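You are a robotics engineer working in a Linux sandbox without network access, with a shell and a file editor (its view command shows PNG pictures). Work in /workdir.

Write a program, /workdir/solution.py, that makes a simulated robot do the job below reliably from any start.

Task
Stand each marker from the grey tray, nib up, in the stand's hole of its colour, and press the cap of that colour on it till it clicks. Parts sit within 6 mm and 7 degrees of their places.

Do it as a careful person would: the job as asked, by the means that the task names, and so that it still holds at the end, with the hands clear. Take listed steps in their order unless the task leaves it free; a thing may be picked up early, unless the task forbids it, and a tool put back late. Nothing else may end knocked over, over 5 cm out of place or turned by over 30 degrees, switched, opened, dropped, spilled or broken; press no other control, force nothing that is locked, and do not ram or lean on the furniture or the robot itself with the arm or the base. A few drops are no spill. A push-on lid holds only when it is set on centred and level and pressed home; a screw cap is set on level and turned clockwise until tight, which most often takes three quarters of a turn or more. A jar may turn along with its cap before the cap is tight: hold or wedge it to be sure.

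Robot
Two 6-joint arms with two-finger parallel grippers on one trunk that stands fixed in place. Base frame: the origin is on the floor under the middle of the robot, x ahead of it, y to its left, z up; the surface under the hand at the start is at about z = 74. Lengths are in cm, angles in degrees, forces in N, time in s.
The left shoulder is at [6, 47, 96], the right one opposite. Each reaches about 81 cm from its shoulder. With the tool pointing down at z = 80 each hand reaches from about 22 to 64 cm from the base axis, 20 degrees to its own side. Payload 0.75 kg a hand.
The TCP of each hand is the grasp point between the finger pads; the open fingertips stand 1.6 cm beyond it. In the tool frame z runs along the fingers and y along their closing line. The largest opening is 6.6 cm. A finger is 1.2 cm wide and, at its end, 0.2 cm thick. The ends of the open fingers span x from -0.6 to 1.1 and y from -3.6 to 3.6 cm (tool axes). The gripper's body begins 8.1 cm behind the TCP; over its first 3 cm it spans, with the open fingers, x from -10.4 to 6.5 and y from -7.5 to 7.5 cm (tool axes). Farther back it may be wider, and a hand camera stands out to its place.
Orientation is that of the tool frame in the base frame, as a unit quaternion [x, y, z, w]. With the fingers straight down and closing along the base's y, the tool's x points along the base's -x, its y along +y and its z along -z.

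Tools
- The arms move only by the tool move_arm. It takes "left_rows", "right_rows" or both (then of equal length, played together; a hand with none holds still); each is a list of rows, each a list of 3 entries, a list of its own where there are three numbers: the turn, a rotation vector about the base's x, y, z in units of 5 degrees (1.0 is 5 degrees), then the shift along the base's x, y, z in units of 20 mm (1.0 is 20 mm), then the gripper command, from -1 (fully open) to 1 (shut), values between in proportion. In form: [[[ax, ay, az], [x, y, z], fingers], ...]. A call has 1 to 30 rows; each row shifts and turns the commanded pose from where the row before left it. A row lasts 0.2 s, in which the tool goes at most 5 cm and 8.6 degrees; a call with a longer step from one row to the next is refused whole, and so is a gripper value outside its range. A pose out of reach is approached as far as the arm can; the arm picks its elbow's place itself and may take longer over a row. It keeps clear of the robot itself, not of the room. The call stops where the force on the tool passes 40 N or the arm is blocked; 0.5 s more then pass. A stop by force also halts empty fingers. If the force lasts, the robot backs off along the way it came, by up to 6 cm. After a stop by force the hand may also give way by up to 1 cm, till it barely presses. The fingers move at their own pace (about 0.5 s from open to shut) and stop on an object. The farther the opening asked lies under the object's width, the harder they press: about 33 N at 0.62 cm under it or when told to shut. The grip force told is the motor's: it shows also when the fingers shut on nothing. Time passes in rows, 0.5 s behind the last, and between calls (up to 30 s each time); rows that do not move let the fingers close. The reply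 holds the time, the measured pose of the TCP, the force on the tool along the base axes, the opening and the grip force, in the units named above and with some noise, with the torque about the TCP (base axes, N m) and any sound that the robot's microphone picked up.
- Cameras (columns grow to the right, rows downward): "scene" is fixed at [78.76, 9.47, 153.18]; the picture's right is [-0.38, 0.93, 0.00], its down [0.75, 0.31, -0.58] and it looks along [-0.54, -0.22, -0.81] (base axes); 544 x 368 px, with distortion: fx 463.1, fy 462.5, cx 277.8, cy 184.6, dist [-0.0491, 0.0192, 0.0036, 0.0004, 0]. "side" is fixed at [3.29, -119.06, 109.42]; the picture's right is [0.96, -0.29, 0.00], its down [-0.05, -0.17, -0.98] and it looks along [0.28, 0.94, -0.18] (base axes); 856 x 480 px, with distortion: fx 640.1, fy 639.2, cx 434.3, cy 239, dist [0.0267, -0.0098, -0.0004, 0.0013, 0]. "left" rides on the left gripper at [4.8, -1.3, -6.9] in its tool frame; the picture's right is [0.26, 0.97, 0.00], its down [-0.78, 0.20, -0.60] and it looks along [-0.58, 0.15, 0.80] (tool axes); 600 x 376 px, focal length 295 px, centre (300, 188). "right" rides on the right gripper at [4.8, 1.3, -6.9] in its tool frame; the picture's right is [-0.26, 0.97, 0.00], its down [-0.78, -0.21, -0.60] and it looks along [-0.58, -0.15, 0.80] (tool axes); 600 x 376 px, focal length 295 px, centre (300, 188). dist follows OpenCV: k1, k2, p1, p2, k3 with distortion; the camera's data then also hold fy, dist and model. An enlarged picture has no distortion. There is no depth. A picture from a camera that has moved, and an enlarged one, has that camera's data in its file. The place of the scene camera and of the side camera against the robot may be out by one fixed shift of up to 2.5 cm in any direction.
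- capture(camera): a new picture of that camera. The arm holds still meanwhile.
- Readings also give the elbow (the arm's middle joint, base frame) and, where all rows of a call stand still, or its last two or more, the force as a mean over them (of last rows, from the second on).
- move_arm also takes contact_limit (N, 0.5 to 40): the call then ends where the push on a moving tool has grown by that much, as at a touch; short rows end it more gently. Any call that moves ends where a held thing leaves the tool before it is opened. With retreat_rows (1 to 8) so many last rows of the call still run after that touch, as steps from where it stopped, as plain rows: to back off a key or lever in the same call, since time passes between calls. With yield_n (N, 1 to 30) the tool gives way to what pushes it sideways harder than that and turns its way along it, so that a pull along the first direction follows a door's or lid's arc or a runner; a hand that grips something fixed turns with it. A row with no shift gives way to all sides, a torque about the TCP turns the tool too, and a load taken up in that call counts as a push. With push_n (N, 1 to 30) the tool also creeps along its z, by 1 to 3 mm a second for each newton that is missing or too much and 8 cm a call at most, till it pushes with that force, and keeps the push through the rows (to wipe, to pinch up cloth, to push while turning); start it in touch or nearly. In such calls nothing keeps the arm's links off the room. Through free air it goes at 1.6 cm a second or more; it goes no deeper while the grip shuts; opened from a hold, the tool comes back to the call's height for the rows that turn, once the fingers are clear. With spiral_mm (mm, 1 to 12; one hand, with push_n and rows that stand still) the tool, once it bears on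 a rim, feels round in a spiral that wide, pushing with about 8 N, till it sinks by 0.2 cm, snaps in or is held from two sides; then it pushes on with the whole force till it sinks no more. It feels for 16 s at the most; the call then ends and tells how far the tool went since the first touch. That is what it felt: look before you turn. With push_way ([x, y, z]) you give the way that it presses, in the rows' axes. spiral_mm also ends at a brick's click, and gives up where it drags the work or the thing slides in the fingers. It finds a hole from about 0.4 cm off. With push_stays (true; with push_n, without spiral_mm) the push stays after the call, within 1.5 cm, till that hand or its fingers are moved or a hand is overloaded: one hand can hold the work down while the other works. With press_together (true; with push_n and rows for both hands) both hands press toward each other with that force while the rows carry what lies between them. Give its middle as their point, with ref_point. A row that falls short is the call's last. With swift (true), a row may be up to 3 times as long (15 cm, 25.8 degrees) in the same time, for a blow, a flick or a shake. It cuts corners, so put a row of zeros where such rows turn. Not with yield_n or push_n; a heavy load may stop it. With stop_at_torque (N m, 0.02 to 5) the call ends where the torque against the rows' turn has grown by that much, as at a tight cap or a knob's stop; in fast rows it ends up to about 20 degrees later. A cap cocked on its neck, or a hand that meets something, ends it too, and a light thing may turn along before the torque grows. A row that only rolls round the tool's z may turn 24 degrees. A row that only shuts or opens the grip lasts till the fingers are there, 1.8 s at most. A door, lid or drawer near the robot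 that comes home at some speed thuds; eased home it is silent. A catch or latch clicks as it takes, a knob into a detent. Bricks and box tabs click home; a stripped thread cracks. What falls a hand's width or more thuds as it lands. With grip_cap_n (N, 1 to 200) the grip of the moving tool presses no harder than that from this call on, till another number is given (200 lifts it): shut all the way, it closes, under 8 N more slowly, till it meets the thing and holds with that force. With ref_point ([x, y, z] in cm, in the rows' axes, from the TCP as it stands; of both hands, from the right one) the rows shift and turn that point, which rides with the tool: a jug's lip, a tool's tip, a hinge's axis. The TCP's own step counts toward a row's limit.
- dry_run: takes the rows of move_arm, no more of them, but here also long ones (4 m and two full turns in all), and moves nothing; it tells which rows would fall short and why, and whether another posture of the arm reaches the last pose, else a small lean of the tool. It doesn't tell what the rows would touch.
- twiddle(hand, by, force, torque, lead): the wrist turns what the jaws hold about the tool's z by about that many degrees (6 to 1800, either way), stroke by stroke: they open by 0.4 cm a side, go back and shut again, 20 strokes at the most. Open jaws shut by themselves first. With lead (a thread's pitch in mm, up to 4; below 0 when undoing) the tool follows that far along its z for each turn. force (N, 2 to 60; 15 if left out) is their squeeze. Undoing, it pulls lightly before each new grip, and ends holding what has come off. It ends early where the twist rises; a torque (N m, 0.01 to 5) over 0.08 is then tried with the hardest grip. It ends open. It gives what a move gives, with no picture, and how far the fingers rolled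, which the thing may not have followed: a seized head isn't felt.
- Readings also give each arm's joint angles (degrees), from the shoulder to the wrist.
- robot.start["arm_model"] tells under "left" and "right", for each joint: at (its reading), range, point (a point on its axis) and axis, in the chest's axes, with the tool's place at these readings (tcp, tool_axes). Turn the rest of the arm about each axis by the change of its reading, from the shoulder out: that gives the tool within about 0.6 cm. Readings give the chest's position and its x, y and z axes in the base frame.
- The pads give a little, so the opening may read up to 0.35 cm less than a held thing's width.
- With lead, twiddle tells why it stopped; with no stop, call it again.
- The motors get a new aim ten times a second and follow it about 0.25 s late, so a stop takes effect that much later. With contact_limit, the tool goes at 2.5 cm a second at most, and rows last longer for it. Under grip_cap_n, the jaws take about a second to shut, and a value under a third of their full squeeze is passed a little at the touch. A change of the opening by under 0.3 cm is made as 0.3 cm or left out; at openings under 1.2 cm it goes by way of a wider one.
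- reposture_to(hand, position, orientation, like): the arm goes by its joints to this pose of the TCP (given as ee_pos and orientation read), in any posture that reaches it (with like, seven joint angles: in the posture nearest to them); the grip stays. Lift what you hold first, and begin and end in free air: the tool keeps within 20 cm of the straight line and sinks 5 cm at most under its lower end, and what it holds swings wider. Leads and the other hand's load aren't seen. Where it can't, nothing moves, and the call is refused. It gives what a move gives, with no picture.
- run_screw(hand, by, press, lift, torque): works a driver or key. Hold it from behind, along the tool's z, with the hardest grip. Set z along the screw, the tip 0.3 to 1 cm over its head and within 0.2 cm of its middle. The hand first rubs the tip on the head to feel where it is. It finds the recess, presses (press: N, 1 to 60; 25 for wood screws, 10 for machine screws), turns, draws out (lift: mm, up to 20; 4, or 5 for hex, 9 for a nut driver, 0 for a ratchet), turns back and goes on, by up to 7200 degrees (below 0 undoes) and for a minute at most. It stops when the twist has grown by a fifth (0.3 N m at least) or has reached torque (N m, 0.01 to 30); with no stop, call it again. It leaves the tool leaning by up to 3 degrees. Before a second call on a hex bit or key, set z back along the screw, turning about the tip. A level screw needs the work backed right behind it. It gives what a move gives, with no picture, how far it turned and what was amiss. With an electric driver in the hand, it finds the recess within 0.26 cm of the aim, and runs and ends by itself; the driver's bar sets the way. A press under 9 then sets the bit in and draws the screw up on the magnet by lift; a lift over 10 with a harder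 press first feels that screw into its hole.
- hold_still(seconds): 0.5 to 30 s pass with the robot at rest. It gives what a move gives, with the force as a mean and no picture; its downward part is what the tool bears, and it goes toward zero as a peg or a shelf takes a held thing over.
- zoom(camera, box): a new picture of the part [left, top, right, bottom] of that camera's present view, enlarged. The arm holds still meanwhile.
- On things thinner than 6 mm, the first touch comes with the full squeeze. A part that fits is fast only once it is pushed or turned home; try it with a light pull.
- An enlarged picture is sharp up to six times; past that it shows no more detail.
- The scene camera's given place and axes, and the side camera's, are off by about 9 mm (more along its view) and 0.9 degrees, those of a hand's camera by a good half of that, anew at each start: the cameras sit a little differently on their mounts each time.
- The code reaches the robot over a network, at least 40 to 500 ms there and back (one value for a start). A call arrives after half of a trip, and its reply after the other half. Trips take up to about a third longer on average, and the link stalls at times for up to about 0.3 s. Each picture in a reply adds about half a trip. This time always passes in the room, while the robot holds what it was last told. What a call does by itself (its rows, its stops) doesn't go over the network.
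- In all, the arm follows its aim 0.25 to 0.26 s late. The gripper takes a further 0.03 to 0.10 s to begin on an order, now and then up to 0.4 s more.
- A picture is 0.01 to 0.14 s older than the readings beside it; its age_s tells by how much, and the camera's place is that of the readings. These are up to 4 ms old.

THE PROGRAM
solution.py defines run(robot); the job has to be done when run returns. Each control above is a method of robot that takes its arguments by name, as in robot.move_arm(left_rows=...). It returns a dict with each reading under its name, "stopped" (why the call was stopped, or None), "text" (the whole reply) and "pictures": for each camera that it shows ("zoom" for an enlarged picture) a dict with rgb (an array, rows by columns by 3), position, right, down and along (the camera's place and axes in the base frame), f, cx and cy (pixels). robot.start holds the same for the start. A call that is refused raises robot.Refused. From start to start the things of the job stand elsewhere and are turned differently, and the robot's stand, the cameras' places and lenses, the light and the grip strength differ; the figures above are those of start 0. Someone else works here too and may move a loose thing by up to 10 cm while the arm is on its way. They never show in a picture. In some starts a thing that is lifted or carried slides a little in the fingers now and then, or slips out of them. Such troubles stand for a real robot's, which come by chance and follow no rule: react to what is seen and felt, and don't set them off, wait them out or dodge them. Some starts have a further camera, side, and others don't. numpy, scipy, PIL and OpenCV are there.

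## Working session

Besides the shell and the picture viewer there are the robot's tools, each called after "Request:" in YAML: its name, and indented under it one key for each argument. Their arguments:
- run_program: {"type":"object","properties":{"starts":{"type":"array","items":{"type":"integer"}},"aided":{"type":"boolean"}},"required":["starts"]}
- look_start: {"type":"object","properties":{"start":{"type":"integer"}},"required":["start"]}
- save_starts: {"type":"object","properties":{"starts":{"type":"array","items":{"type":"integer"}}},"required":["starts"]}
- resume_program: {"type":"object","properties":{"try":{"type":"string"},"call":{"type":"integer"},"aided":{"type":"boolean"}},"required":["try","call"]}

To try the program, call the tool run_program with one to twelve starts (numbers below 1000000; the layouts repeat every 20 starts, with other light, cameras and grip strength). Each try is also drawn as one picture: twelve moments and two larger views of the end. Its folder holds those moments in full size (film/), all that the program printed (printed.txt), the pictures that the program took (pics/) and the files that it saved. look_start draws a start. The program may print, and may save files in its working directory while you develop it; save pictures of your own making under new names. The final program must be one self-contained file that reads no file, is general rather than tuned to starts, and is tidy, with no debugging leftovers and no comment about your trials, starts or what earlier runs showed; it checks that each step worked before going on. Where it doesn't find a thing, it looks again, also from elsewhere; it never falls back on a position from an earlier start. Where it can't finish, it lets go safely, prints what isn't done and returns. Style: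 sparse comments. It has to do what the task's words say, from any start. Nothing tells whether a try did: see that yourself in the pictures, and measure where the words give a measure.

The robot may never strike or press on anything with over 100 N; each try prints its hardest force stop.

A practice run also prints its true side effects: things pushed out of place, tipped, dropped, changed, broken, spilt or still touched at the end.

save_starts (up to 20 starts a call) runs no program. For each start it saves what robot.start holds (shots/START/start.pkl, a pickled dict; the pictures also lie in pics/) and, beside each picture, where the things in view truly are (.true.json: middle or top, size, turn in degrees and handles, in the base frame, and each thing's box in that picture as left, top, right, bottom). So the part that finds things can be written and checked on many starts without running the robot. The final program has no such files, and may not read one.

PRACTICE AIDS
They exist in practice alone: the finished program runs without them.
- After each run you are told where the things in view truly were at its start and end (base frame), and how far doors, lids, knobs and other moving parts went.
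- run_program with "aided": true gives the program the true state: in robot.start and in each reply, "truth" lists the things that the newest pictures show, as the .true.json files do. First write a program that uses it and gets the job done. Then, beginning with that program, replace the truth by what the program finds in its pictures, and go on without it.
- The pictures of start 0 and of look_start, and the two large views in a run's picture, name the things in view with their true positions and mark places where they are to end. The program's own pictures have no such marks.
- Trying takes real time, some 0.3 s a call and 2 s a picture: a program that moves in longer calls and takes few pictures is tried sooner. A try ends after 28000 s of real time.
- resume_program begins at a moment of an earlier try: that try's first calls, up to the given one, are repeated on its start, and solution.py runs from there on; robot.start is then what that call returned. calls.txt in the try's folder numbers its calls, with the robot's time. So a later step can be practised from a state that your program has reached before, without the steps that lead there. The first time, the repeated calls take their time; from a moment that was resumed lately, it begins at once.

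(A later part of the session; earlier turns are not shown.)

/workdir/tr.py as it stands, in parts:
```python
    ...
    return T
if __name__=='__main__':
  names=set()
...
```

```bash
cd /workdir; cat > solution.py <<'E'
import numpy as np, pickle, time, os
from scipy.spatial.transform import Rotation as Rot
LOG=[]
def pose(r,h): return np.array(r[h+'_ee_pos']), Rot.from_quat(r[h+'_orientation']).as_matrix()
def rows_to(p0,R0,p1,R1,g,step=3.0,ang=7.0):
    rv=Rot.from_matrix(R1@R0.T).as_rotvec(degrees=True); d=p1-p0
    n=int(max(1,np.ceil(np.linalg.norm(d)/step),np.ceil(np.linalg.norm(rv)/ang)))
    return [[list(map(float,rv/n/5)),list(map(float,d/n/2)),g]]*n
DOWN=np.diag([-1.,1,-1])
def run(robot):
    print(os.getcwd(), [a for a in dir(robot) if not a.startswith('_')])
    r=robot.start
    def log(tag,r):
        LOG.append((tag,r)); print(tag,round(time.time()-t0,1),r.get('time'),r['stopped'],list(r['pictures']),r.get('right_ee_pos'),r.get('right_orientation'),r.get('right_contact_force')); return r
    t0=time.time()
    z=log('z',robot.zoom(camera='scene',box=[180,190,330,330]))
    print(z['text']); print({k:v for k,v in z['pictures']['zoom'].items() if k!='rgb'}, z['pictures']['zoom']['rgb'].shape)
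    log('z',robot.zoom(camera='side',box=[440,60,620,220]))
    log('z',robot.zoom(camera='scene',box=[310,230,440,340]))
    p,R=pose(r,'right')
    for tgt,tilt,yaw in [([46,-27,84],0,0),([45,-8,86],0,0),([48,-8,86],25,30),([42,-8,80],45,45)]:
        R1=Rot.from_euler('z',yaw,degrees=True).as_matrix()@Rot.from_euler('y',-tilt,degrees=True).as_matrix()@DOWN
        p1=np.array(tgt,float)
        if tilt==45: p1=np.array([42,-12,84.])
        rows=rows_to(p,R,p1,R1,-1)
        d=robot.dry_run(right_rows=rows); print(d['text'])
        r=log('mv',robot.move_arm(right_rows=rows)); p,R=p1,R1
        print(r['text'])
        c=log('cap',robot.capture(camera='right'))
        log('z',robot.zoom(camera='right',box=[150,40,450,228]))
    log('z',robot.zoom(camera='side',box=[350,150,600,360]))
    log('z',robot.capture(camera='scene'))
    for i in range(6):
        r=log('small',robot.move_arm(right_rows=[[[0,0,0],[0.05,0,0],-1]]))
    for i in range(6):
        r=log('small',robot.move_arm(right_rows=[[[0,0,0],[-0.05,0,0],-1]]))
    for i in range(3):
        r=log('zero',robot.move_arm(right_rows=[[[0,0,0],[0,0,0],1]]))
    c=log('cap',robot.capture(camera='right'))
    pickle.dump(LOG,open('log.pkl','wb'))
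E
```

```text
(no output)
```

Request:
run_program:
  starts: [0]
  aided: true

```text
start 0: the program ran to its end; ended at 20 s after 37 calls; force stops 0; side effects: none; picture: runs/002_start0/film.png
truly, at the start (base frame, cm): yellow sketch marker middle [42.2, 7.5, 75.1], turned -90.0 degrees; pink sketch marker middle [42.2, -20.5, 75.1], turned -90.0 degrees; purple sketch marker middle [42.2, 16.5, 75.1], turned -90.0 degrees; orange sketch marker middle [42.2, -29.5, 75.1], turned -90.0 degrees; black whiteboard marker middle [41.5, 12.0, 75.2], turned -90.0 degrees; blue whiteboard marker middle [41.5, -34.0, 75.2], turned -90.0 degrees; red whiteboard marker middle [41.5, 21.0, 75.2], turned -90.0 degrees; green whiteboard marker middle [41.5, -25.0, 75.2], turned -90.0 degrees; black cap middle [51.3, -25.6, 75.2], turned -107.0 degrees; blue cap middle [32.0, -10.7, 74.8], turned 111.0 degrees; red cap middle [40.5, -10.5, 75.2], turned 140.0 degrees; green cap middle [51.2, 6.9, 75.2], turned 95.0 degrees; yellow cap middle [32.6, -7.3, 74.7], turned 83.0 degrees; pink cap middle [39.8, -39.3, 74.7], turned -6.0 degrees; purple cap middle [36.6, -7.3, 75.1], turned 140.0 degrees; orange cap middle [42.8, -6.1, 75.1], turned 124.0 degrees
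truly, at the end (base frame, cm): yellow sketch marker middle [42.2, 7.5, 75.1], turned -90.0 degrees; pink sketch marker middle [42.2, -20.5, 75.1], turned -90.0 degrees; purple sketch marker middle [42.2, 16.5, 75.1], turned -90.0 degrees; orange sketch marker middle [42.2, -29.5, 75.1], turned -90.0 degrees; black whiteboard marker middle [41.5, 12.0, 75.2], turned -90.0 degrees; blue whiteboard marker middle [41.5, -34.0, 75.2], turned -90.0 degrees; red whiteboard marker middle [41.5, 21.0, 75.2], turned -90.0 degrees; green whiteboard marker middle [41.5, -25.0, 75.2], turned -90.0 degrees; black cap middle [51.3, -25.6, 75.2], turned -107.0 degrees; blue cap middle [32.0, -10.7, 74.8], turned 111.0 degrees; red cap middle [40.5, -10.5, 75.2], turned 140.0 degrees; green cap middle [51.2, 6.9, 75.2], turned 95.0 degrees; yellow cap middle [32.6, -7.3, 74.7], turned 83.0 degrees; pink cap middle [39.8, -39.3, 74.7], turned -6.0 degrees; purple cap middle [36.6, -7.3, 75.1], turned 140.0 degrees; orange cap middle [42.8, -6.1, 75.1], turned 124.0 degrees
 None None None
every row is in reach
mv 4.9 7.8 None [] [41.88, -12.22, 83.3] [-0.353, 0.857, 0.148, 0.344] [7.1, 7.4, -7.6]
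time: 7.8
left_ee_pos: [33.98, 9.39, 100.7]
left_orientation: [0.003, 1.0, 0.008, -0.003]
left_contact_force: [-1.7, 1.5, -1.4]
left_torque: [-0.19, -0.03, 0.03]
left_gripper_width: 6.59
left_grip_force: 0.0
left_joint angles: [53.5, 23.1, 0.0, 68.1, -0.2, 89.9, 53.1]
left_elbow: [16.3, 33.19, 121.32]
right_ee_pos: [41.88, -12.22, 83.3]
right_orientation: [-0.353, 0.857, 0.148, 0.344]
right_contact_force: [7.1, 7.4, -7.6]
right_torque: [-0.03, 0.09, -0.02]
right_gripper_width: 6.59
right_grip_force: 0.1
right_joint angles: [43.5, 23.5, 0.0, 118.0, -15.6, -5.7, 14.7]
right_elbow: [18.6, -35.02, 121.08]
right joints allow a turn about the tool's z of: [170.0, -190.0]
chest position: [0.01, 0.0, 96.01]
chest axes: [[1.0, 0.0, 0.0], [0.0, 1.0, 0.0], [0.0, 0.0, 1.0]]
cap 5.2 None None ['right'] None None None
z 5.5 None None ['zoom'] None None None
z 6.0 None None ['zoom'] None None None
z 6.5 None None ['scene'] None None None
small 6.8 8.8 None [] [41.83, -12.23, 83.3] [-0.356, 0.855, 0.148, 0.346] [7.1, 7.6, -7.0]
small 7.1 9.6 None [] [41.84, -12.21, 83.32] [-0.357, 0.855, 0.149, 0.345] [5.8, 6.1, -5.8]
small 7.5 10.5 None [] [41.88, -12.3, 83.3] [-0.357, 0.855, 0.149, 0.345] [2.6, 4.6, -5.4]
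small 7.8 11.3 None [] [41.9, -12.32, 83.31] [-0.357, 0.855, 0.149, 0.345] [1.4, 0.2, -3.5]
small 8.2 12.1 None [] [41.95, -12.36, 83.33] [-0.357, 0.855, 0.149, 0.345] [-1.7, -2.5, -3.1]
small 8.6 12.8 None [] [42.05, -12.31, 83.42] [-0.357, 0.855, 0.15, 0.346] [-2.7, -3.3, -2.6]
small 9.0 13.6 None [] [42.08, -12.32, 83.44] [-0.357, 0.854, 0.15, 0.347] [-1.1, -1.2, -2.5]
small 10.1 14.5 None [] [42.15, -12.37, 83.5] [-0.354, 0.855, 0.15, 0.347] [3.6, 1.4, -4.8]
small 10.4 15.3 None [] [42.15, -12.39, 83.49] [-0.355, 0.855, 0.149, 0.347] [4.5, 2.7, -5.7]
small 10.6 16.0 None [] [42.14, -12.37, 83.5] [-0.355, 0.855, 0.148, 0.348] [6.9, 5.4, -4.1]
small 11.0 16.8 None [] [42.13, -12.38, 83.5] [-0.354, 0.855, 0.149, 0.347] [5.6, 5.3, -4.3]
small 11.3 17.6 None [] [42.0, -12.26, 83.46] [-0.354, 0.855, 0.149, 0.347] [7.8, 6.8, -5.6]
zero 11.7 18.7 None [] [41.94, -12.28, 83.43] [-0.354, 0.855, 0.146, 0.348] [7.8, 6.5, -5.9]
zero 12.6 19.5 None [] [41.93, -12.29, 83.43] [-0.354, 0.855, 0.146, 0.348] [7.3, 5.5, -4.5]
zero 12.9 20.2 None [] [41.92, -12.29, 83.43] [-0.354, 0.855, 0.146, 0.348] [7.2, 5.4, -4.6]
cap 13.7 None None ['right'] None None None
```

```bash
cd /workdir; ls -R runs | head -70; head -70 runs/002_start0/printed.txt | cut -c1-600; cat runs/002_start0/calls.txt | head -20 | cut -c1-200
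```

```text
runs:
002_start0

runs/002_start0:
calls.txt
film
film.png
log.pkl
pics
printed.txt
solution.py

runs/002_start0/film:
00_0s.png
01_0s.png
02_6s.png
03_6s.png
04_8s.png
05_8s.png
06_14s.png
07_14s.png
08_19s.png
09_19s.png
10_20s.png
11_20s.png

runs/002_start0/pics:
000_left.json
000_left.png
000_right.json
000_right.png
000_scene.json
000_scene.png
000_side.json
000_side.png
001_zoom.json
001_zoom.png
002_zoom.json
002_zoom.png
003_zoom.json
003_zoom.png
006_right.json
006_right.png
007_zoom.json
007_zoom.png
010_right.json
010_right.png
011_zoom.json
011_zoom.png
015_right.json
015_right.png
016_zoom.json
016_zoom.png
019_right.json
019_right.png
020_zoom.json
020_zoom.png
021_zoom.json
021_zoom.png
022_scene.json
022_scene.png
040_right.json
040_right.png
/workdir/runs/002_start0 ['Refused', 'start']
z 0.4 None None ['zoom'] None None None
2.64 times; it has an f, cx and cy of its own
{'position': array([ 78.76,   9.47, 153.18]), 'right': array([-0.3762,  0.9266,  0.    ]), 'down': array([ 0.7537,  0.306 , -0.5816]), 'along': array([-0.5389, -0.2188, -0.8135]), 'f': 1221.5, 'cx': 332.5, 'cy': -14.1, 'age_s': 0.085} (371, 544, 3)
z 0.9 None None ['zoom'] None None None
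z 1.2 None None ['zoom'] None None None
every row is in reach
mv 1.6 2.1 None [] [45.77, -26.85, 84.52] [-0.001, 1.0, 0.0, 0.002] [1.4, 1.0, 3.7]
time: 2.1
left_ee_pos: [34.0, 9.41, 100.69]
left_orientation: [0.003, 1.0, 0.008, -0.003]
left_contact_force: [-1.2, 3.3, -2.2]
left_torque: [-0.28, -0.08, -0.02]
left_gripper_width: 6.59
left_grip_force: 0.1
left_joint angles: [53.4, 23.1, 0.0, 68.1, -0.2, 89.8, 53.1]
left_elbow: [16.3, 33.19, 121.32]
right_ee_pos: [45.77, -26.85, 84.52]
right_orientation: [-0.001, 1.0, 0.0, 0.002]
right_contact_force: [1.4, 1.0, 3.7]
right_torque: [-0.05, 0.25, -0.04]
right_gripper_width: 6.59
right_grip_force: 0.0
right_joint angles: [26.9, 26.8, 0.0, 94.5, -0.1, 58.4, 26.8]
right_elbow: [22.8, -38.5, 120.09]
right joints allow a turn about the tool's z of: [140.0, -200.0]
chest position: [0.01, 0.0, 96.01]
chest axes: [[1.0, 0.0, 0.0], [0.0, 1.0, 0.0], [0.0, 0.0, 1.0]]
cap 2.0 None None ['right'] None None None
z 2.3 None None ['zoom'] None None None
every row is in reach
mv 2.8 4.2 None [] [44.71, -8.27, 85.94] [-0.003, 1.0, 0.0, -0.001] [-12.4, -12.7, -0.5]
time: 4.2
left_ee_pos: [33.99, 9.4, 100.7]
left_orientation: [0.003, 1.0, 0.008, -0.003]
left_contact_force: [-2.4, 3.1, -1.6]
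left_torque: [-0.25, -0.05, -0.01]
left_gripper_width: 6.59
left_grip_force: 0.1
left_joint angles: [53.4, 23.1, 0.0, 68.1, -0.2, 89.9, 53.1]
left_elbow: [16.3, 33.19, 121.32]
right_ee_pos: [44.71, -8.27, 85.94]
right_orientation: [-0.003, 1.0, 0.0, -0.001]
right_contact_force: [-12.4, -12.7, -0.5]
right_torque: [0.2, -0.12, 0.02]
right_gripper_width: 6.59
right_grip_force: 0.0
right_joint angles: [45.0, 45.5, 0.0, 57.7, 0.1, 76.9, 44.6]
right_elbow: [24.11, -28.89, 112.81]
right joints allow a turn about the tool's z of: [130.0, -220.0]
chest position: [0.01, 0.0, 96.01]
chest axes: [[1.0, 0.0, 0.0], [0.0, 1.0, 0.0], [0.0, 0.0, 1.0]]
cap 3.1 None None ['right'] None None None
z 3.4 None None ['zoom'] None None None
every row is in reach
mv 3.8 6.2 None [] [47.62, -8.21, 84.66] [-0.254, 0.945, 0.054, 0.197] [12.0, 11.7, -4.1]
time: 6.2
left_ee_pos: [33.99, 9.4, 100.7]
left_orientation: [0.003, 1.0, 0.008, -0.003]
left_contact_force: [-2.0, 1.9, -1.3]
left_torque: [-0.25, -0.08, 0.0]
left_gripper_width: 6.59
left_grip_force: 0.0
left_joint angles: [53.4, 23.1, 0.0, 68.1, -0.2, 89.9, 53.1]
left_elbow: [16.3, 33.19, 121.32]
right_ee_pos: [47.62, -8.21, 84.66]
right_orientation: [-0.254, 0.945, 0.054, 0.197]
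right_contact_force: [12.0, 11.7, -4.1]
right_torque: [-0.05, 0.18, -0.12]
right_gripper_width: 6.59
1 0.1 s zoom
2 0.1 s zoom
3 0.2 s zoom
4 0.3 s dry_run
5 2.1 s move_arm
6 2.1 s capture
7 2.2 s zoom
8 2.3 s dry_run
9 4.2 s move_arm
10 4.3 s capture
11 4.4 s zoom
12 4.4 s dry_run
13 6.2 s move_arm
14 6.2 s capture
15 6.3 s zoom
16 6.4 s dry_run
17 7.8 s move_arm
18 7.8 s capture
19 7.9 s zoom
20 8.0 s zoom
```

```bash
cd /workdir; cat > mt.py <<'E'
import sys,cv2,numpy as np,os
def montage(files,out,cols=3,w=640,h=None,labels=None):
    ims=[]
    for i,f in enumerate(files):
        im=cv2.imread(f) if isinstance(f,str) else f
        hh=h or int(w*0.66)
        s=min(w/im.shape[1],hh/im.shape[0]); im=cv2.resize(im,None,fx=s,fy=s,interpolation=cv2.INTER_CUBIC if s>1 else cv2.INTER_AREA)
        c=np.zeros((hh,w,3),np.uint8); c[:im.shape[0],:im.shape[1]]=im[:hh,:w]
        t=labels[i] if labels else (os.path.basename(f)[:-4] if isinstance(f,str) else str(i))
        cv2.putText(c,t,(4,16),0,0.5,(0,255,255),1); ims.append(c)
    while len(ims)%cols: ims.append(ims[0]*0)
    cv2.imwrite(out,np.vstack([np.hstack(ims[i:i+cols]) for i in range(0,len(ims),cols)]))
if __name__=='__main__':
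    montage(sys.argv[4:],sys.argv[1],int(sys.argv[2]),int(sys.argv[3]))
E
P=runs/002_start0/pics; python3 mt.py view/a.png 3 640 $P/001_zoom.png $P/002_zoom.png $P/003_zoom.png $P/006_right.png $P/007_zoom.png $P/010_right.png;  python3 mt.py view/b.png 3 640 $P/011_zoom.png $P/015_right.png $P/016_zoom.png $P/019_right.png $P/021_zoom.png $P/040_right.png
```

```text
(no output)
```

View /workdir/view/a.png

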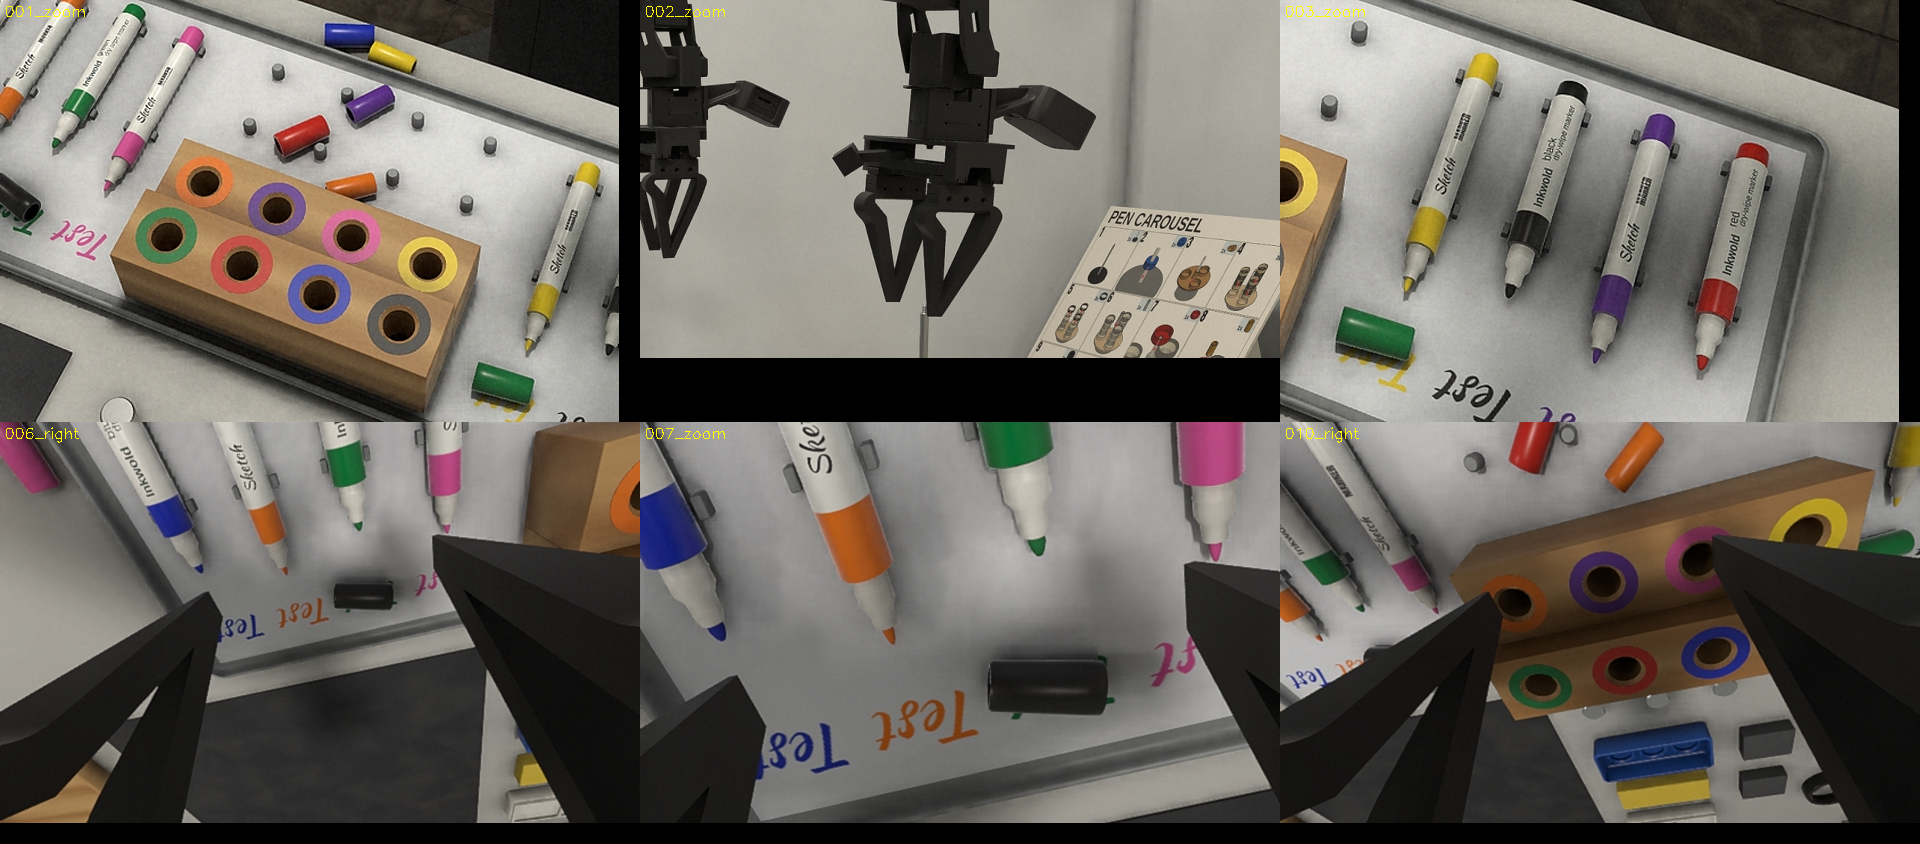

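View /workdir/view/b.png

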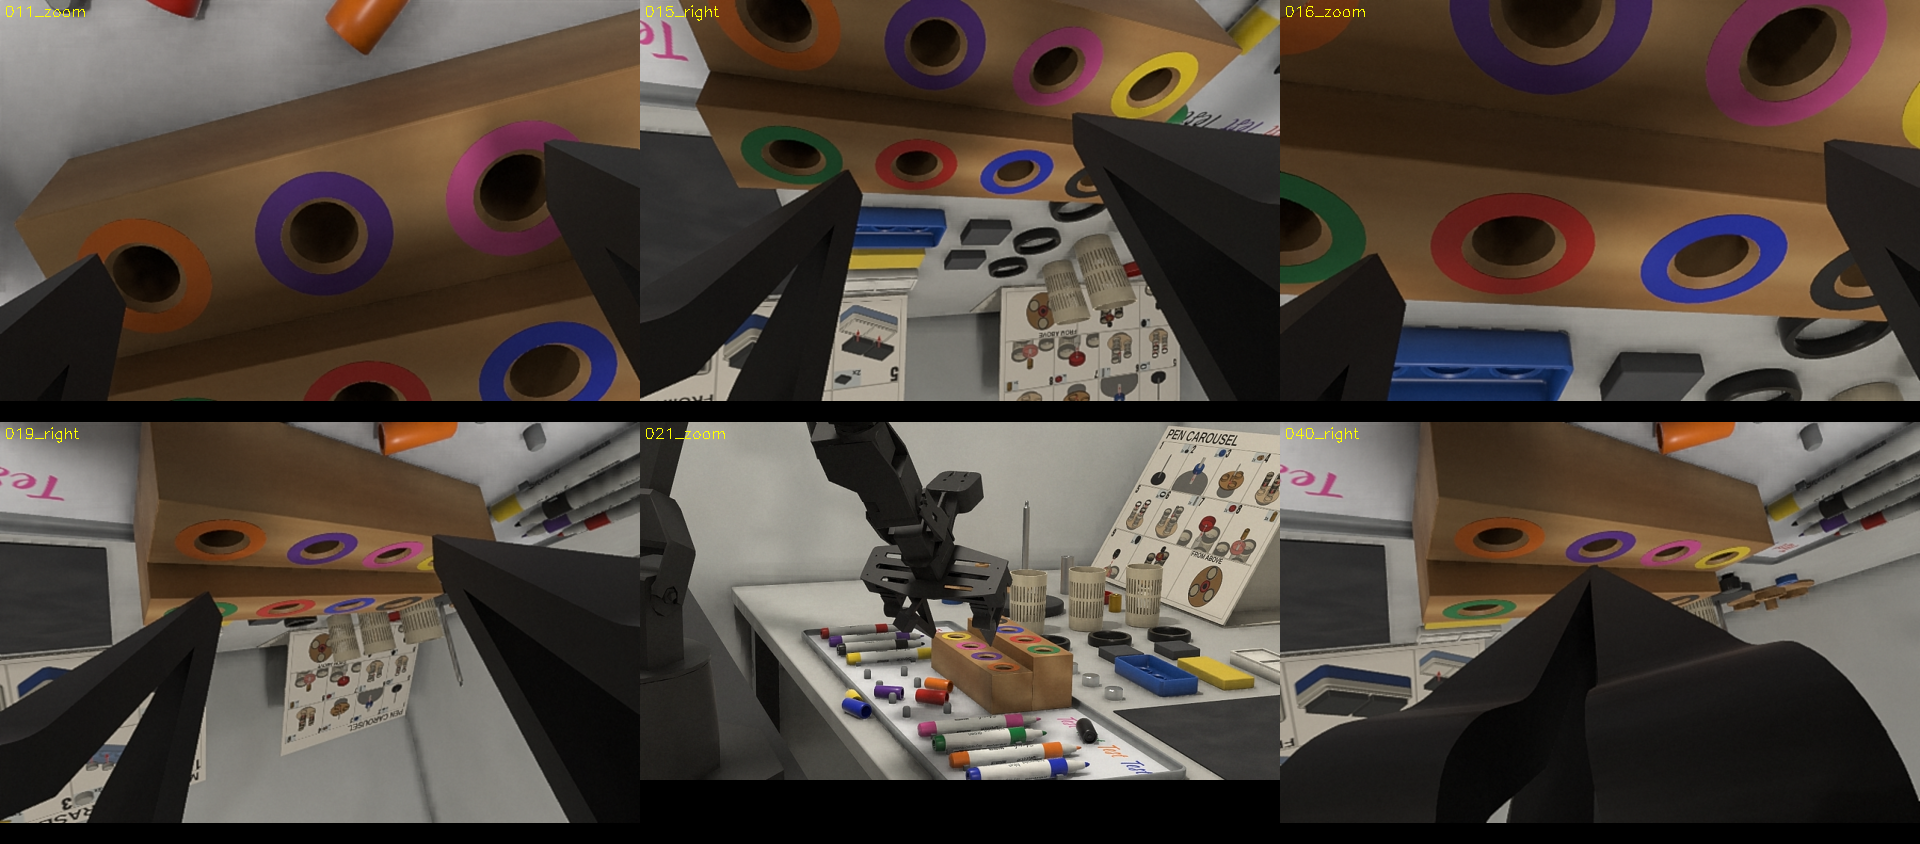

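```bash
mkdir -p /workdir/dev; cd /workdir; cat > dev/kin0.py <<'E'
import numpy as np, pickle, time, os, cv2
from scipy.spatial.transform import Rotation as Rot
rad=np.radians; deg=np.degrees
def Rx(a): c,s=np.cos(a),np.sin(a); return np.array([[1,0,0],[0,c,-s],[0,s,c]])
def Ry(a): c,s=np.cos(a),np.sin(a); return np.array([[c,0,s],[0,1,0],[-s,0,c]])
def Rz(a): c,s=np.cos(a),np.sin(a); return np.array([[c,-s,0],[s,c,0],[0,0,1]])
def unit(v): v=np.asarray(v,float); return v/np.linalg.norm(v)
def rotvec(R): return Rot.from_matrix(R).as_rotvec()
def expm(v): return Rot.from_rotvec(v).as_matrix()
def wrap(a): return (a+np.pi)%(2*np.pi)-np.pi
L1,L2,L3,BEND=np.hypot(30,6),30.,19.97,np.arctan2(6,30)
SH={'left':np.array([6,47,96.]),'right':np.array([6,-47,96.])}
SIGN={'left':np.array([-1,1,1,-1,1,-1]),'right':np.ones(6)}
LO=rad([-175,-104,2,-175,-105,-175]); HI=rad([175,70,178,175,126,175])
DOWN=np.diag([-1.,1,-1])
def fk(h,q,full=False):
    A=Rz(q[0]); e=SH[h]+A@Ry(q[1]+BEND)[:,2]*L1; B=A@Ry(q[1]+q[2]); w=e+B[:,2]*L2
    C=B@Rz(q[3]); R=C@Ry(q[4])@Rz(q[5]); p=w+R[:,2]*L3
    if not full: return p,R
    ax=np.array([[0,0,1.],A[:,1],A[:,1],B[:,2],C[:,1],R[:,2]]); pt=np.array([SH[h],SH[h],e,w,w,w])
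    return p,R,ax,pt
def jac(h,q):
    p,R,ax,pt=fk(h,q,True); return np.vstack([np.cross(ax,p-pt).T,ax.T])
def ik(h,p,R,like=None,check=True):
    w=p-R[:,2]*L3-SH[h]; d=np.linalg.norm(w)
    if d>L1+L2-1e-3: return None
    q0=np.arctan2(w[1],w[0]); b=np.arccos((d*d-L1*L1-L2*L2)/(2*L1*L2))
    q1=np.arctan2(np.hypot(w[0],w[1]),w[2])-np.arctan2(L2*np.sin(b),L1+L2*np.cos(b))-BEND; q2=b+BEND
    M=(Rz(q0)@Ry(q1+q2)).T@R
    q4=np.arccos(np.clip(M[2,2],-1,1)); q3=np.arctan2(M[1,2],M[0,2]); q5=np.arctan2(M[2,1],-M[2,0])
    c=[np.array([q0,q1,q2,q3,q4,q5]),np.array([q0,q1,q2,wrap(q3+np.pi),-q4,wrap(q5+np.pi)])]
    if check: c=[q for q in c if (q>LO+.03).all() and (q<HI-.03).all()]
    if not c: return None
    like=np.zeros(6) if like is None else like
    return min(c,key=lambda q:np.abs(q-like)[3:]@[1.5,1,.5])
def pose(r,h): return np.array(r[h+'_ee_pos']), Rot.from_quat(r[h+'_orientation']).as_matrix()
def joints(r,h): return rad(np.delete(r[h+'_joint angles'],2))*SIGN[h]
CAMP={'left':np.array([4.8,-1.3,-6.9]),'right':np.array([4.8,1.3,-6.9])}
CAMR={'left':np.array([[.26,.97,0],[-.78,.2,-.6],[-.58,.15,.8]]).T,'right':np.array([[-.26,.97,0],[-.78,-.21,-.6],[-.58,-.15,.8]]).T}
E
cat > dev/p2.py <<'E'
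def run(robot):
    rng=np.random.default_rng(1); LOG=[]
    r=robot.start
    T={t['name']:t for t in r['truth']} if isinstance(r['truth'],list) else None
    if T is None: print(r['truth'])
    print({k:v['centre'] for k,v in T.items()})
    a=np.array(T['green whiteboard marker']['centre']); b=np.array(T['black whiteboard marker']['centre'])
    ey=unit(b-a); ex=np.cross(ey,[0,0,1]); stand=(a+b)/2+ex*7.5; stand[2]=80
    cmd={h:pose(r,h) for h in SH}; qc={h:ik(h,*cmd[h],like=joints(r,h)) for h in SH}
    LOG.append(('start',None,None,r))
    def go(h,q,g=-1,tag='mv'):
        q0=qc[h]; n=1
        while True:
            P=[fk(h,q0+(q-q0)*i/n) for i in range(n+1)]; P[0]=cmd[h]
            rows=[[deg(rotvec(P[i+1][1]@P[i][1].T))/5,(P[i+1][0]-P[i][0])/2,g] for i in range(n)]
            if max(np.linalg.norm(x[0]) for x in rows)<1.5 and max(np.linalg.norm(x[1]) for x in rows)<1.8: break
            n+=1
        if min(p[0][2] for p in P)<85: return None
        rows=[[x[0].tolist(),x[1].tolist(),g] for x in rows]+[[[0,0,0],[0,0,0],g]]*2
        for i in range(0,len(rows),30): r=robot.move_arm(**{h+'_rows':rows[i:i+30]})
        cmd[h]=P[-1]; qc[h]=q; LOG.append((tag,h,q,r))
        if r['stopped']: print(r['stopped'])
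        return r
    for h in SH:
        s=1 if h=='left' else -1
        go(h,ik(h,np.array([30,s*36,100.]),DOWN,like=qc[h]))
    for bx in ([0,0,272,184],[272,0,544,184],[0,184,272,368],[272,184,544,368]):
        pass
    c=robot.capture(camera='scene'); LOG.append(('pic','scene',None,c))
    P=c['pictures']['scene']; v=stand-P['position']; u=np.array([v@P['right'],v@P['down']])/(v@P['along'])*P['f']+[P['cx'],P['cy']]
    LOG.append(('pic','scene',None,robot.zoom(camera='scene',box=[int(max(0,u[0]-80)),int(max(0,u[1]-60)),int(min(544,u[0]+80)),int(min(368,u[1]+60))])))
    for h in SH:
        s=1 if h=='left' else -1; n=0
        while n<40:
            pitch=rng.uniform(40,110); az=-s*rng.uniform(-10,70); roll=rng.uniform(-1,1)*(170 if n%3==0 else 30)
            R=Rz(rad(az))@Ry(rad(90+pitch))@Rz(rad(roll))
            d=unit([rng.uniform(-.2,.2),-.3,1]); dist=rng.uniform(18,30)
            p=stand-R@CAMR[h]@d*dist-R@CAMP[h]
            if p[2]<87 or p[0]<26: continue
            if (p+R@[-10.4,0,-10])[2]<86 or (p+R@[6.5,0,-7])[2]<84: continue
            q=ik(h,p,R,like=qc[h]*[1,1,1,0,0,0])
            if q is None or q[2]<rad(35) or abs(q[4])<rad(15) or q[4]<0: continue
            if go(h,q) is None: continue
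            LOG.append(('pic',h,q,robot.capture(camera=h))); n+=1
            if n%10==0:
                for k in range(6):
                    q2=q+rad(rng.uniform(-1.5,1.5,6)); 
                    if go(h,q2,tag='small') is not None: LOG.append(('pic',h,q2,robot.capture(camera=h)))
        go(h,ik(h,np.array([30,s*36,100.]),DOWN,like=qc[h]*0))
    pickle.dump(LOG,open('log.pkl','wb'))
E
cat dev/kin0.py dev/p2.py > solution.py; python3 - <<'E'
import sys; sys.path.insert(0,'dev')
from kin0 import *
L=pickle.load(open('runs/002_start0/log.pkl','rb'))
for t,r in L:
    if 'right_ee_pos' in r:
        for h in ['right']:
            q=joints(r,h); p,R=fk(h,q); p2,R2=pose(r,h); print(t,np.round(p-p2,2),np.round(deg(rotvec(R@R2.T)),2),np.round(deg(ik(h,p2,R2,q)-q),2))
print(type(r['truth']), str(r['truth'])[:300])
E
```

```text
mv [ 0.04  0.01 -0.  ] [ 0.06 -0.08  0.04] [ 0.02 -0.01  0.01 -0.02  0.1   0.06]
mv [-0.    0.03 -0.01] [-0.    0.02  0.03] [-0.01 -0.07  0.1  -0.02 -0.05  0.02]
mv [-0.01  0.07 -0.02] [-0.04  0.01 -0.01] [-0.08 -0.11  0.17  0.06 -0.1  -0.11]
mv [ 0.03  0.03 -0.02] [-0.06 -0.07  0.13] [ 0.01 -0.08  0.08  0.3   0.02 -0.13]
small [-0.01  0.03 -0.07] [-0.07  0.13  0.1 ] [ 0.01 -0.12  0.12  1.38 -0.11 -1.32]
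small [-0.    0.06  0.02] [ 0.03 -0.14  0.07] [-0.07 -0.02  0.02 -0.87  0.1   0.92]
small [0.04 0.05 0.03] [ 0.03 -0.09  0.02] [-0.02 -0.03  0.1  -0.31  0.01  0.34]
small [0.05 0.02 0.01] [ 0.01 -0.06  0.06] [ 0.03 -0.05  0.09  0.35  0.02 -0.26]
small [ 0.03  0.02 -0.01] [0.04 0.01 0.02] [ 0.03 -0.07  0.07  0.49  0.04 -0.46]
small [ 0.04 -0.   -0.02] [-0.06  0.02  0.04] [ 0.05 -0.06  0.09  0.6  -0.07 -0.52]
small [ 0.01  0.01 -0.04] [-0.16  0.11  0.09] [ 0.02 -0.07  0.14  1.26 -0.24 -1.16]
small [-0.02  0.03 -0.09] [-0.17  0.05  0.11] [-0.04 -0.14  0.1   0.2  -0.12 -0.09]
small [ 0.01  0.01 -0.1 ] [-0.14  0.08 -0.04] [-0.03 -0.15  0.1  -0.41 -0.14  0.38]
small [ 0.    0.04 -0.01] [-0.05  0.08  0.05] [-0.02 -0.05  0.13  0.76 -0.15 -0.76]
small [ 0.01  0.05 -0.01] [-0.1  -0.04  0.02] [-0.08 -0.07  0.13 -0.73 -0.13  0.75]
small [0.03 0.01 0.  ] [-0.04 -0.03 -0.01] [ 0.   -0.02  0.07 -0.31 -0.06  0.34]
zero [0.07 0.   0.  ] [-0.05 -0.08 -0.01] [ 0.03 -0.06  0.1  -0.45 -0.02  0.52]
zero [ 0.03 -0.03 -0.05] [-0.11 -0.01 -0.01] [ 0.03 -0.07  0.03 -0.42 -0.04  0.5 ]
zero [-0.02  0.03 -0.05] [-0.11 -0.01  0.09] [-0.06 -0.08  0.05 -0.33 -0.05  0.42]
<class 'list'> [{'name': 'yellow sketch marker', 'centre': [42.2, 7.5, 75.1], 'size': [1.5, 1.4, 13.0], 'yaw': -90.0, 'tilt': 90, 'foot_top_z': [74.4, 75.8]}, {'name': 'pink sketch marker', 'centre': [42.2, -20.5, 75.1], 'size': [1.5, 1.4, 13.0], 'yaw': -90.0, 'tilt': 90, 'foot_top_z': [74.4, 75.8]}, {'name': 'pur
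```

Request:
run_program:
  starts: [0,3,7]
  aided: true

```text
start 0: the program ran to its end; ended at 327 s after 262 calls; force stops 0; side effects: none; picture: runs/003_start0/film.png
truly, at the start (base frame, cm): yellow sketch marker middle [42.2, 7.5, 75.1], turned -90.0 degrees; pink sketch marker middle [42.2, -20.5, 75.1], turned -90.0 degrees; purple sketch marker middle [42.2, 16.5, 75.1], turned -90.0 degrees; orange sketch marker middle [42.2, -29.5, 75.1], turned -90.0 degrees; black whiteboard marker middle [41.5, 12.0, 75.2], turned -90.0 degrees; blue whiteboard marker middle [41.5, -34.0, 75.2], turned -90.0 degrees; red whiteboard marker middle [41.5, 21.0, 75.2], turned -90.0 degrees; green whiteboard marker middle [41.5, -25.0, 75.2], turned -90.0 degrees; black cap middle [51.3, -25.6, 75.2], turned -107.0 degrees; blue cap middle [32.0, -10.7, 74.8], turned 111.0 degrees; red cap middle [40.5, -10.5, 75.2], turned 140.0 degrees; green cap middle [51.2, 6.9, 75.2], turned 95.0 degrees; yellow cap middle [32.6, -7.3, 74.7], turned 83.0 degrees; pink cap middle [39.8, -39.3, 74.7], turned -6.0 degrees; purple cap middle [36.6, -7.3, 75.1], turned 140.0 degrees; orange cap middle [42.8, -6.1, 75.1], turned 124.0 degrees
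truly, at the end (base frame, cm): yellow sketch marker middle [42.2, 7.5, 75.1], turned -90.0 degrees; pink sketch marker middle [42.2, -20.5, 75.1], turned -90.0 degrees; purple sketch marker middle [42.2, 16.5, 75.1], turned -90.0 degrees; orange sketch marker middle [42.2, -29.5, 75.1], turned -90.0 degrees; black whiteboard marker middle [41.5, 12.0, 75.2], turned -90.0 degrees; blue whiteboard marker middle [41.5, -34.0, 75.2], turned -90.0 degrees; red whiteboard marker middle [41.5, 21.0, 75.2], turned -90.0 degrees; green whiteboard marker middle [41.5, -25.0, 75.2], turned -90.0 degrees; black cap middle [51.3, -25.6, 75.2], turned -107.0 degrees; blue cap middle [32.0, -10.7, 74.8], turned 111.0 degrees; red cap middle [40.5, -10.5, 75.2], turned 140.0 degrees; green cap middle [51.2, 6.9, 75.2], turned 95.0 degrees; yellow cap middle [32.6, -7.3, 74.7], turned 83.0 degrees; pink cap middle [39.8, -39.3, 74.7], turned -6.0 degrees; purple cap middle [36.6, -7.3, 75.1], turned 140.0 degrees; orange cap middle [42.8, -6.1, 75.1], turned 124.0 degrees
{'yellow sketch marker': [42.2, 7.5, 75.1], 'pink sketch marker': [42.2, -20.5, 75.1], 'purple sketch marker': [42.2, 16.5, 75.1], 'orange sketch marker': [42.2, -29.5, 75.1], 'black whiteboard marker': [41.5, 12.0, 75.2], 'blue whiteboard marker': [41.5, -34.0, 75.2], 'red whiteboard marker': [41.5, 21.0, 75.2], 'green whiteboard marker': [41.5, -25.0, 75.2], 'black cap': [51.3, -25.6, 75.2], 'blue cap': [32.0, -10.7, 74.8], 'red cap': [40.5, -10.5, 75.2], 'green cap': [51.2, 6.9, 75.2], 'yellow cap': [32.6, -7.3, 74.7], 'pink cap': [39.8, -39.3, 74.7], 'purple cap': [36.6, -7.3, 75.1], 'orange cap': [42.8, -6.1, 75.1]}

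start 3: the program ran to its end; ended at 442 s after 266 calls; force stops 0; side effects: none; picture: runs/003_start3/film.png
truly, at the start (base frame, cm): yellow sketch marker middle [45.2, 7.7, 75.1], turned -102.0 degrees; pink sketch marker middle [39.4, -19.7, 75.1], turned -102.0 degrees; purple sketch marker middle [47.1, 16.5, 75.1], turned -102.0 degrees; orange sketch marker middle [37.5, -28.5, 75.1], turned -102.0 degrees; black whiteboard marker middle [45.4, 12.2, 75.2], turned -102.0 degrees; blue whiteboard marker middle [35.8, -32.8, 75.2], turned -102.0 degrees; red whiteboard marker middle [47.3, 21.0, 75.2], turned -102.0 degrees; green whiteboard marker middle [37.7, -24.0, 75.2], turned -102.0 degrees; black cap middle [35.0, -7.8, 75.2], turned -75.0 degrees; blue cap middle [38.4, 5.3, 75.2], turned -170.0 degrees; red cap middle [32.8, -1.6, 74.8], turned 157.0 degrees; green cap middle [34.3, 21.3, 74.8], turned -173.0 degrees; yellow cap middle [31.8, 5.4, 74.7], turned 42.0 degrees; pink cap middle [38.8, -1.6, 75.1], turned 89.0 degrees; purple cap middle [45.8, -24.8, 75.1], turned -30.0 degrees; orange cap middle [32.6, 12.5, 74.7], turned -71.0 degrees
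truly, at the end (base frame, cm): yellow sketch marker middle [45.2, 7.7, 75.1], turned -102.0 degrees; pink sketch marker middle [39.4, -19.7, 75.1], turned -102.0 degrees; purple sketch marker middle [47.1, 16.5, 75.1], turned -102.0 degrees; orange sketch marker middle [37.5, -28.5, 75.1], turned -102.0 degrees; black whiteboard marker middle [45.4, 12.2, 75.2], turned -102.0 degrees; blue whiteboard marker middle [35.8, -32.8, 75.2], turned -102.0 degrees; red whiteboard marker middle [47.3, 21.0, 75.2], turned -102.0 degrees; green whiteboard marker middle [37.7, -24.0, 75.2], turned -102.0 degrees; black cap middle [35.0, -7.8, 75.2], turned -75.0 degrees; blue cap middle [38.4, 5.3, 75.2], turned -170.0 degrees; red cap middle [32.8, -1.6, 74.8], turned 157.0 degrees; green cap middle [34.3, 21.3, 74.8], turned -173.0 degrees; yellow cap middle [31.8, 5.4, 74.7], turned 42.0 degrees; pink cap middle [38.8, -1.6, 75.1], turned 89.0 degrees; purple cap middle [45.8, -24.8, 75.1], turned -30.0 degrees; orange cap middle [32.6, 12.5, 74.7], turned -71.0 degrees
{'yellow sketch marker': [45.2, 7.7, 75.1], 'pink sketch marker': [39.4, -19.7, 75.1], 'purple sketch marker': [47.1, 16.5, 75.1], 'orange sketch marker': [37.5, -28.5, 75.1], 'black whiteboard marker': [45.4, 12.2, 75.2], 'blue whiteboard marker': [35.8, -32.8, 75.2], 'red whiteboard marker': [47.3, 21.0, 75.2], 'green whiteboard marker': [37.7, -24.0, 75.2], 'black cap': [35.0, -7.8, 75.2], 'blue cap': [38.4, 5.3, 75.2], 'red cap': [32.8, -1.6, 74.8], 'green cap': [34.3, 21.3, 74.8], 'yellow cap': [31.8, 5.4, 74.7], 'pink cap': [38.8, -1.6, 75.1], 'purple cap': [45.8, -24.8, 75.1], 'orange cap': [32.6, 12.5, 74.7]}

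start 7: the program ran to its end; ended at 459 s after 267 calls; force stops 0; side effects: none; picture: runs/003_start7/film.png
truly, at the start (base frame, cm): yellow sketch marker middle [42.2, 22.5, 75.1], turned -90.0 degrees; pink sketch marker middle [42.2, -5.5, 75.1], turned -90.0 degrees; purple sketch marker middle [42.2, 31.5, 75.1], turned -90.0 degrees; orange sketch marker middle [42.2, -14.5, 75.1], turned -90.0 degrees; black whiteboard marker middle [41.5, 27.0, 75.2], turned -90.0 degrees; blue whiteboard marker middle [41.5, -19.0, 75.2], turned -90.0 degrees; red whiteboard marker middle [41.5, 36.0, 75.2], turned -90.0 degrees; green whiteboard marker middle [41.5, -10.0, 75.2], turned -90.0 degrees; black cap middle [31.9, -15.8, 74.8], turned 72.0 degrees; blue cap middle [39.9, 17.1, 75.2], turned -154.0 degrees; red cap middle [32.2, -20.0, 74.8], turned 81.0 degrees; green cap middle [49.8, 26.2, 75.2], turned -86.0 degrees; yellow cap middle [32.6, -10.1, 74.7], turned 83.0 degrees; pink cap middle [38.7, 3.0, 75.1], turned 85.0 degrees; purple cap middle [40.9, 9.8, 75.1], turned 155.0 degrees; orange cap middle [49.9, 37.8, 75.1], turned -27.0 degrees
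truly, at the end (base frame, cm): yellow sketch marker middle [42.2, 22.5, 75.1], turned -90.0 degrees; pink sketch marker middle [42.2, -5.5, 75.1], turned -90.0 degrees; purple sketch marker middle [42.2, 31.5, 75.1], turned -90.0 degrees; orange sketch marker middle [42.2, -14.5, 75.1], turned -90.0 degrees; black whiteboard marker middle [41.5, 27.0, 75.2], turned -90.0 degrees; blue whiteboard marker middle [41.5, -19.0, 75.2], turned -90.0 degrees; red whiteboard marker middle [41.5, 36.0, 75.2], turned -90.0 degrees; green whiteboard marker middle [41.5, -10.0, 75.2], turned -90.0 degrees; black cap middle [31.9, -15.8, 74.8], turned 72.0 degrees; blue cap middle [39.9, 17.1, 75.2], turned -154.0 degrees; red cap middle [32.2, -20.0, 74.8], turned 81.0 degrees; green cap middle [49.8, 26.2, 75.2], turned -86.0 degrees; yellow cap middle [32.6, -10.1, 74.7], turned 83.0 degrees; pink cap middle [38.7, 3.0, 75.1], turned 85.0 degrees; purple cap middle [40.9, 9.8, 75.1], turned 155.0 degrees; orange cap middle [49.9, 37.8, 75.1], turned -27.0 degrees
{'yellow sketch marker': [42.2, 22.5, 75.1], 'pink sketch marker': [42.2, -5.5, 75.1], 'purple sketch marker': [42.2, 31.5, 75.1], 'orange sketch marker': [42.2, -14.5, 75.1], 'black whiteboard marker': [41.5, 27.0, 75.2], 'blue whiteboard marker': [41.5, -19.0, 75.2], 'red whiteboard marker': [41.5, 36.0, 75.2], 'green whiteboard marker': [41.5, -10.0, 75.2], 'black cap': [31.9, -15.8, 74.8], 'blue cap': [39.9, 17.1, 75.2], 'red cap': [32.2, -20.0, 74.8], 'green cap': [49.8, 26.2, 75.2], 'yellow cap': [32.6, -10.1, 74.7], 'pink cap': [38.7, 3.0, 75.1], 'purple cap': [40.9, 9.8, 75.1], 'orange cap': [49.9, 37.8, 75.1]}
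```

```bash
cd /workdir; ls runs; du -sh runs/*; df -h /workdir | tail -1
```

```text
002_start0
003_start0
003_start3
003_start7
20M	runs/002_start0
134M	runs/003_start0
137M	runs/003_start3
137M	runs/003_start7
/dev/vda        252G  1.9G   80G   3% /
```

```bash
cd /workdir; cat > dev/col0.py <<'E'
import pickle,json,numpy as np,cv2
from collections import defaultdict
D=defaultdict(list)
def white(rgb):
    x=rgb[::3,::3].reshape(-1,3).astype(float); v=x.mean(1); sat=(x.max(1)-x.min(1))/(v+1)
    k=(v>np.percentile(v[sat<.45],80))&(sat<.45); return np.median(x[k],0)
for i in range(20):
    s=pickle.load(open(f'shots/{i}/start.pkl','rb'))
    o=[]
    for cam in ['scene','left','right']:
        rgb=s['pictures'][cam]['rgb']; w=white(rgb); o.append(w.astype(int).tolist())
        for t in json.load(open(f'shots/{i}/pics/000_{cam}.true.json'))['things']:
            if 'cap' not in t['name']: continue
            l,tp,r,b=t['box']; x=rgb[tp:b,l:r].reshape(-1,3)/w
            if len(x)<150: continue
            sc=x.max(1)-x.min(1) if 'black' not in t['name'] else -x.max(1)
            D[t['name']].append(np.median(x[sc>=np.percentile(sc,75)],0))
    print(i,o)
np.set_printoptions(precision=2,suppress=True)
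for k,v in D.items():
    v=np.array(v); n=v/v.max(1,keepdims=True); print(k,len(v),np.median(v,0),np.percentile(v.max(1),[5,95]),np.percentile(n,10,axis=0),np.percentile(n,90,axis=0))
E
python3 dev/col0.py; P=runs/003_start0/pics; python3 mt.py view/a.png 3 640 $(ls $P/*_right.png | sed -n '3p;9p;20p') $(ls runs/003_start7/pics/*_left.png | sed -n '3p;9p') $(ls runs/003_start3/pics/*zoom.png)
```

```text
Traceback (most recent call last):
  File "/workdir/dev/col0.py", line 14, in <module>
    l,tp,r,b=t['box']; x=rgb[tp:b,l:r].reshape(-1,3)/w
             ~^^^^^^^
KeyError: 'box'
```

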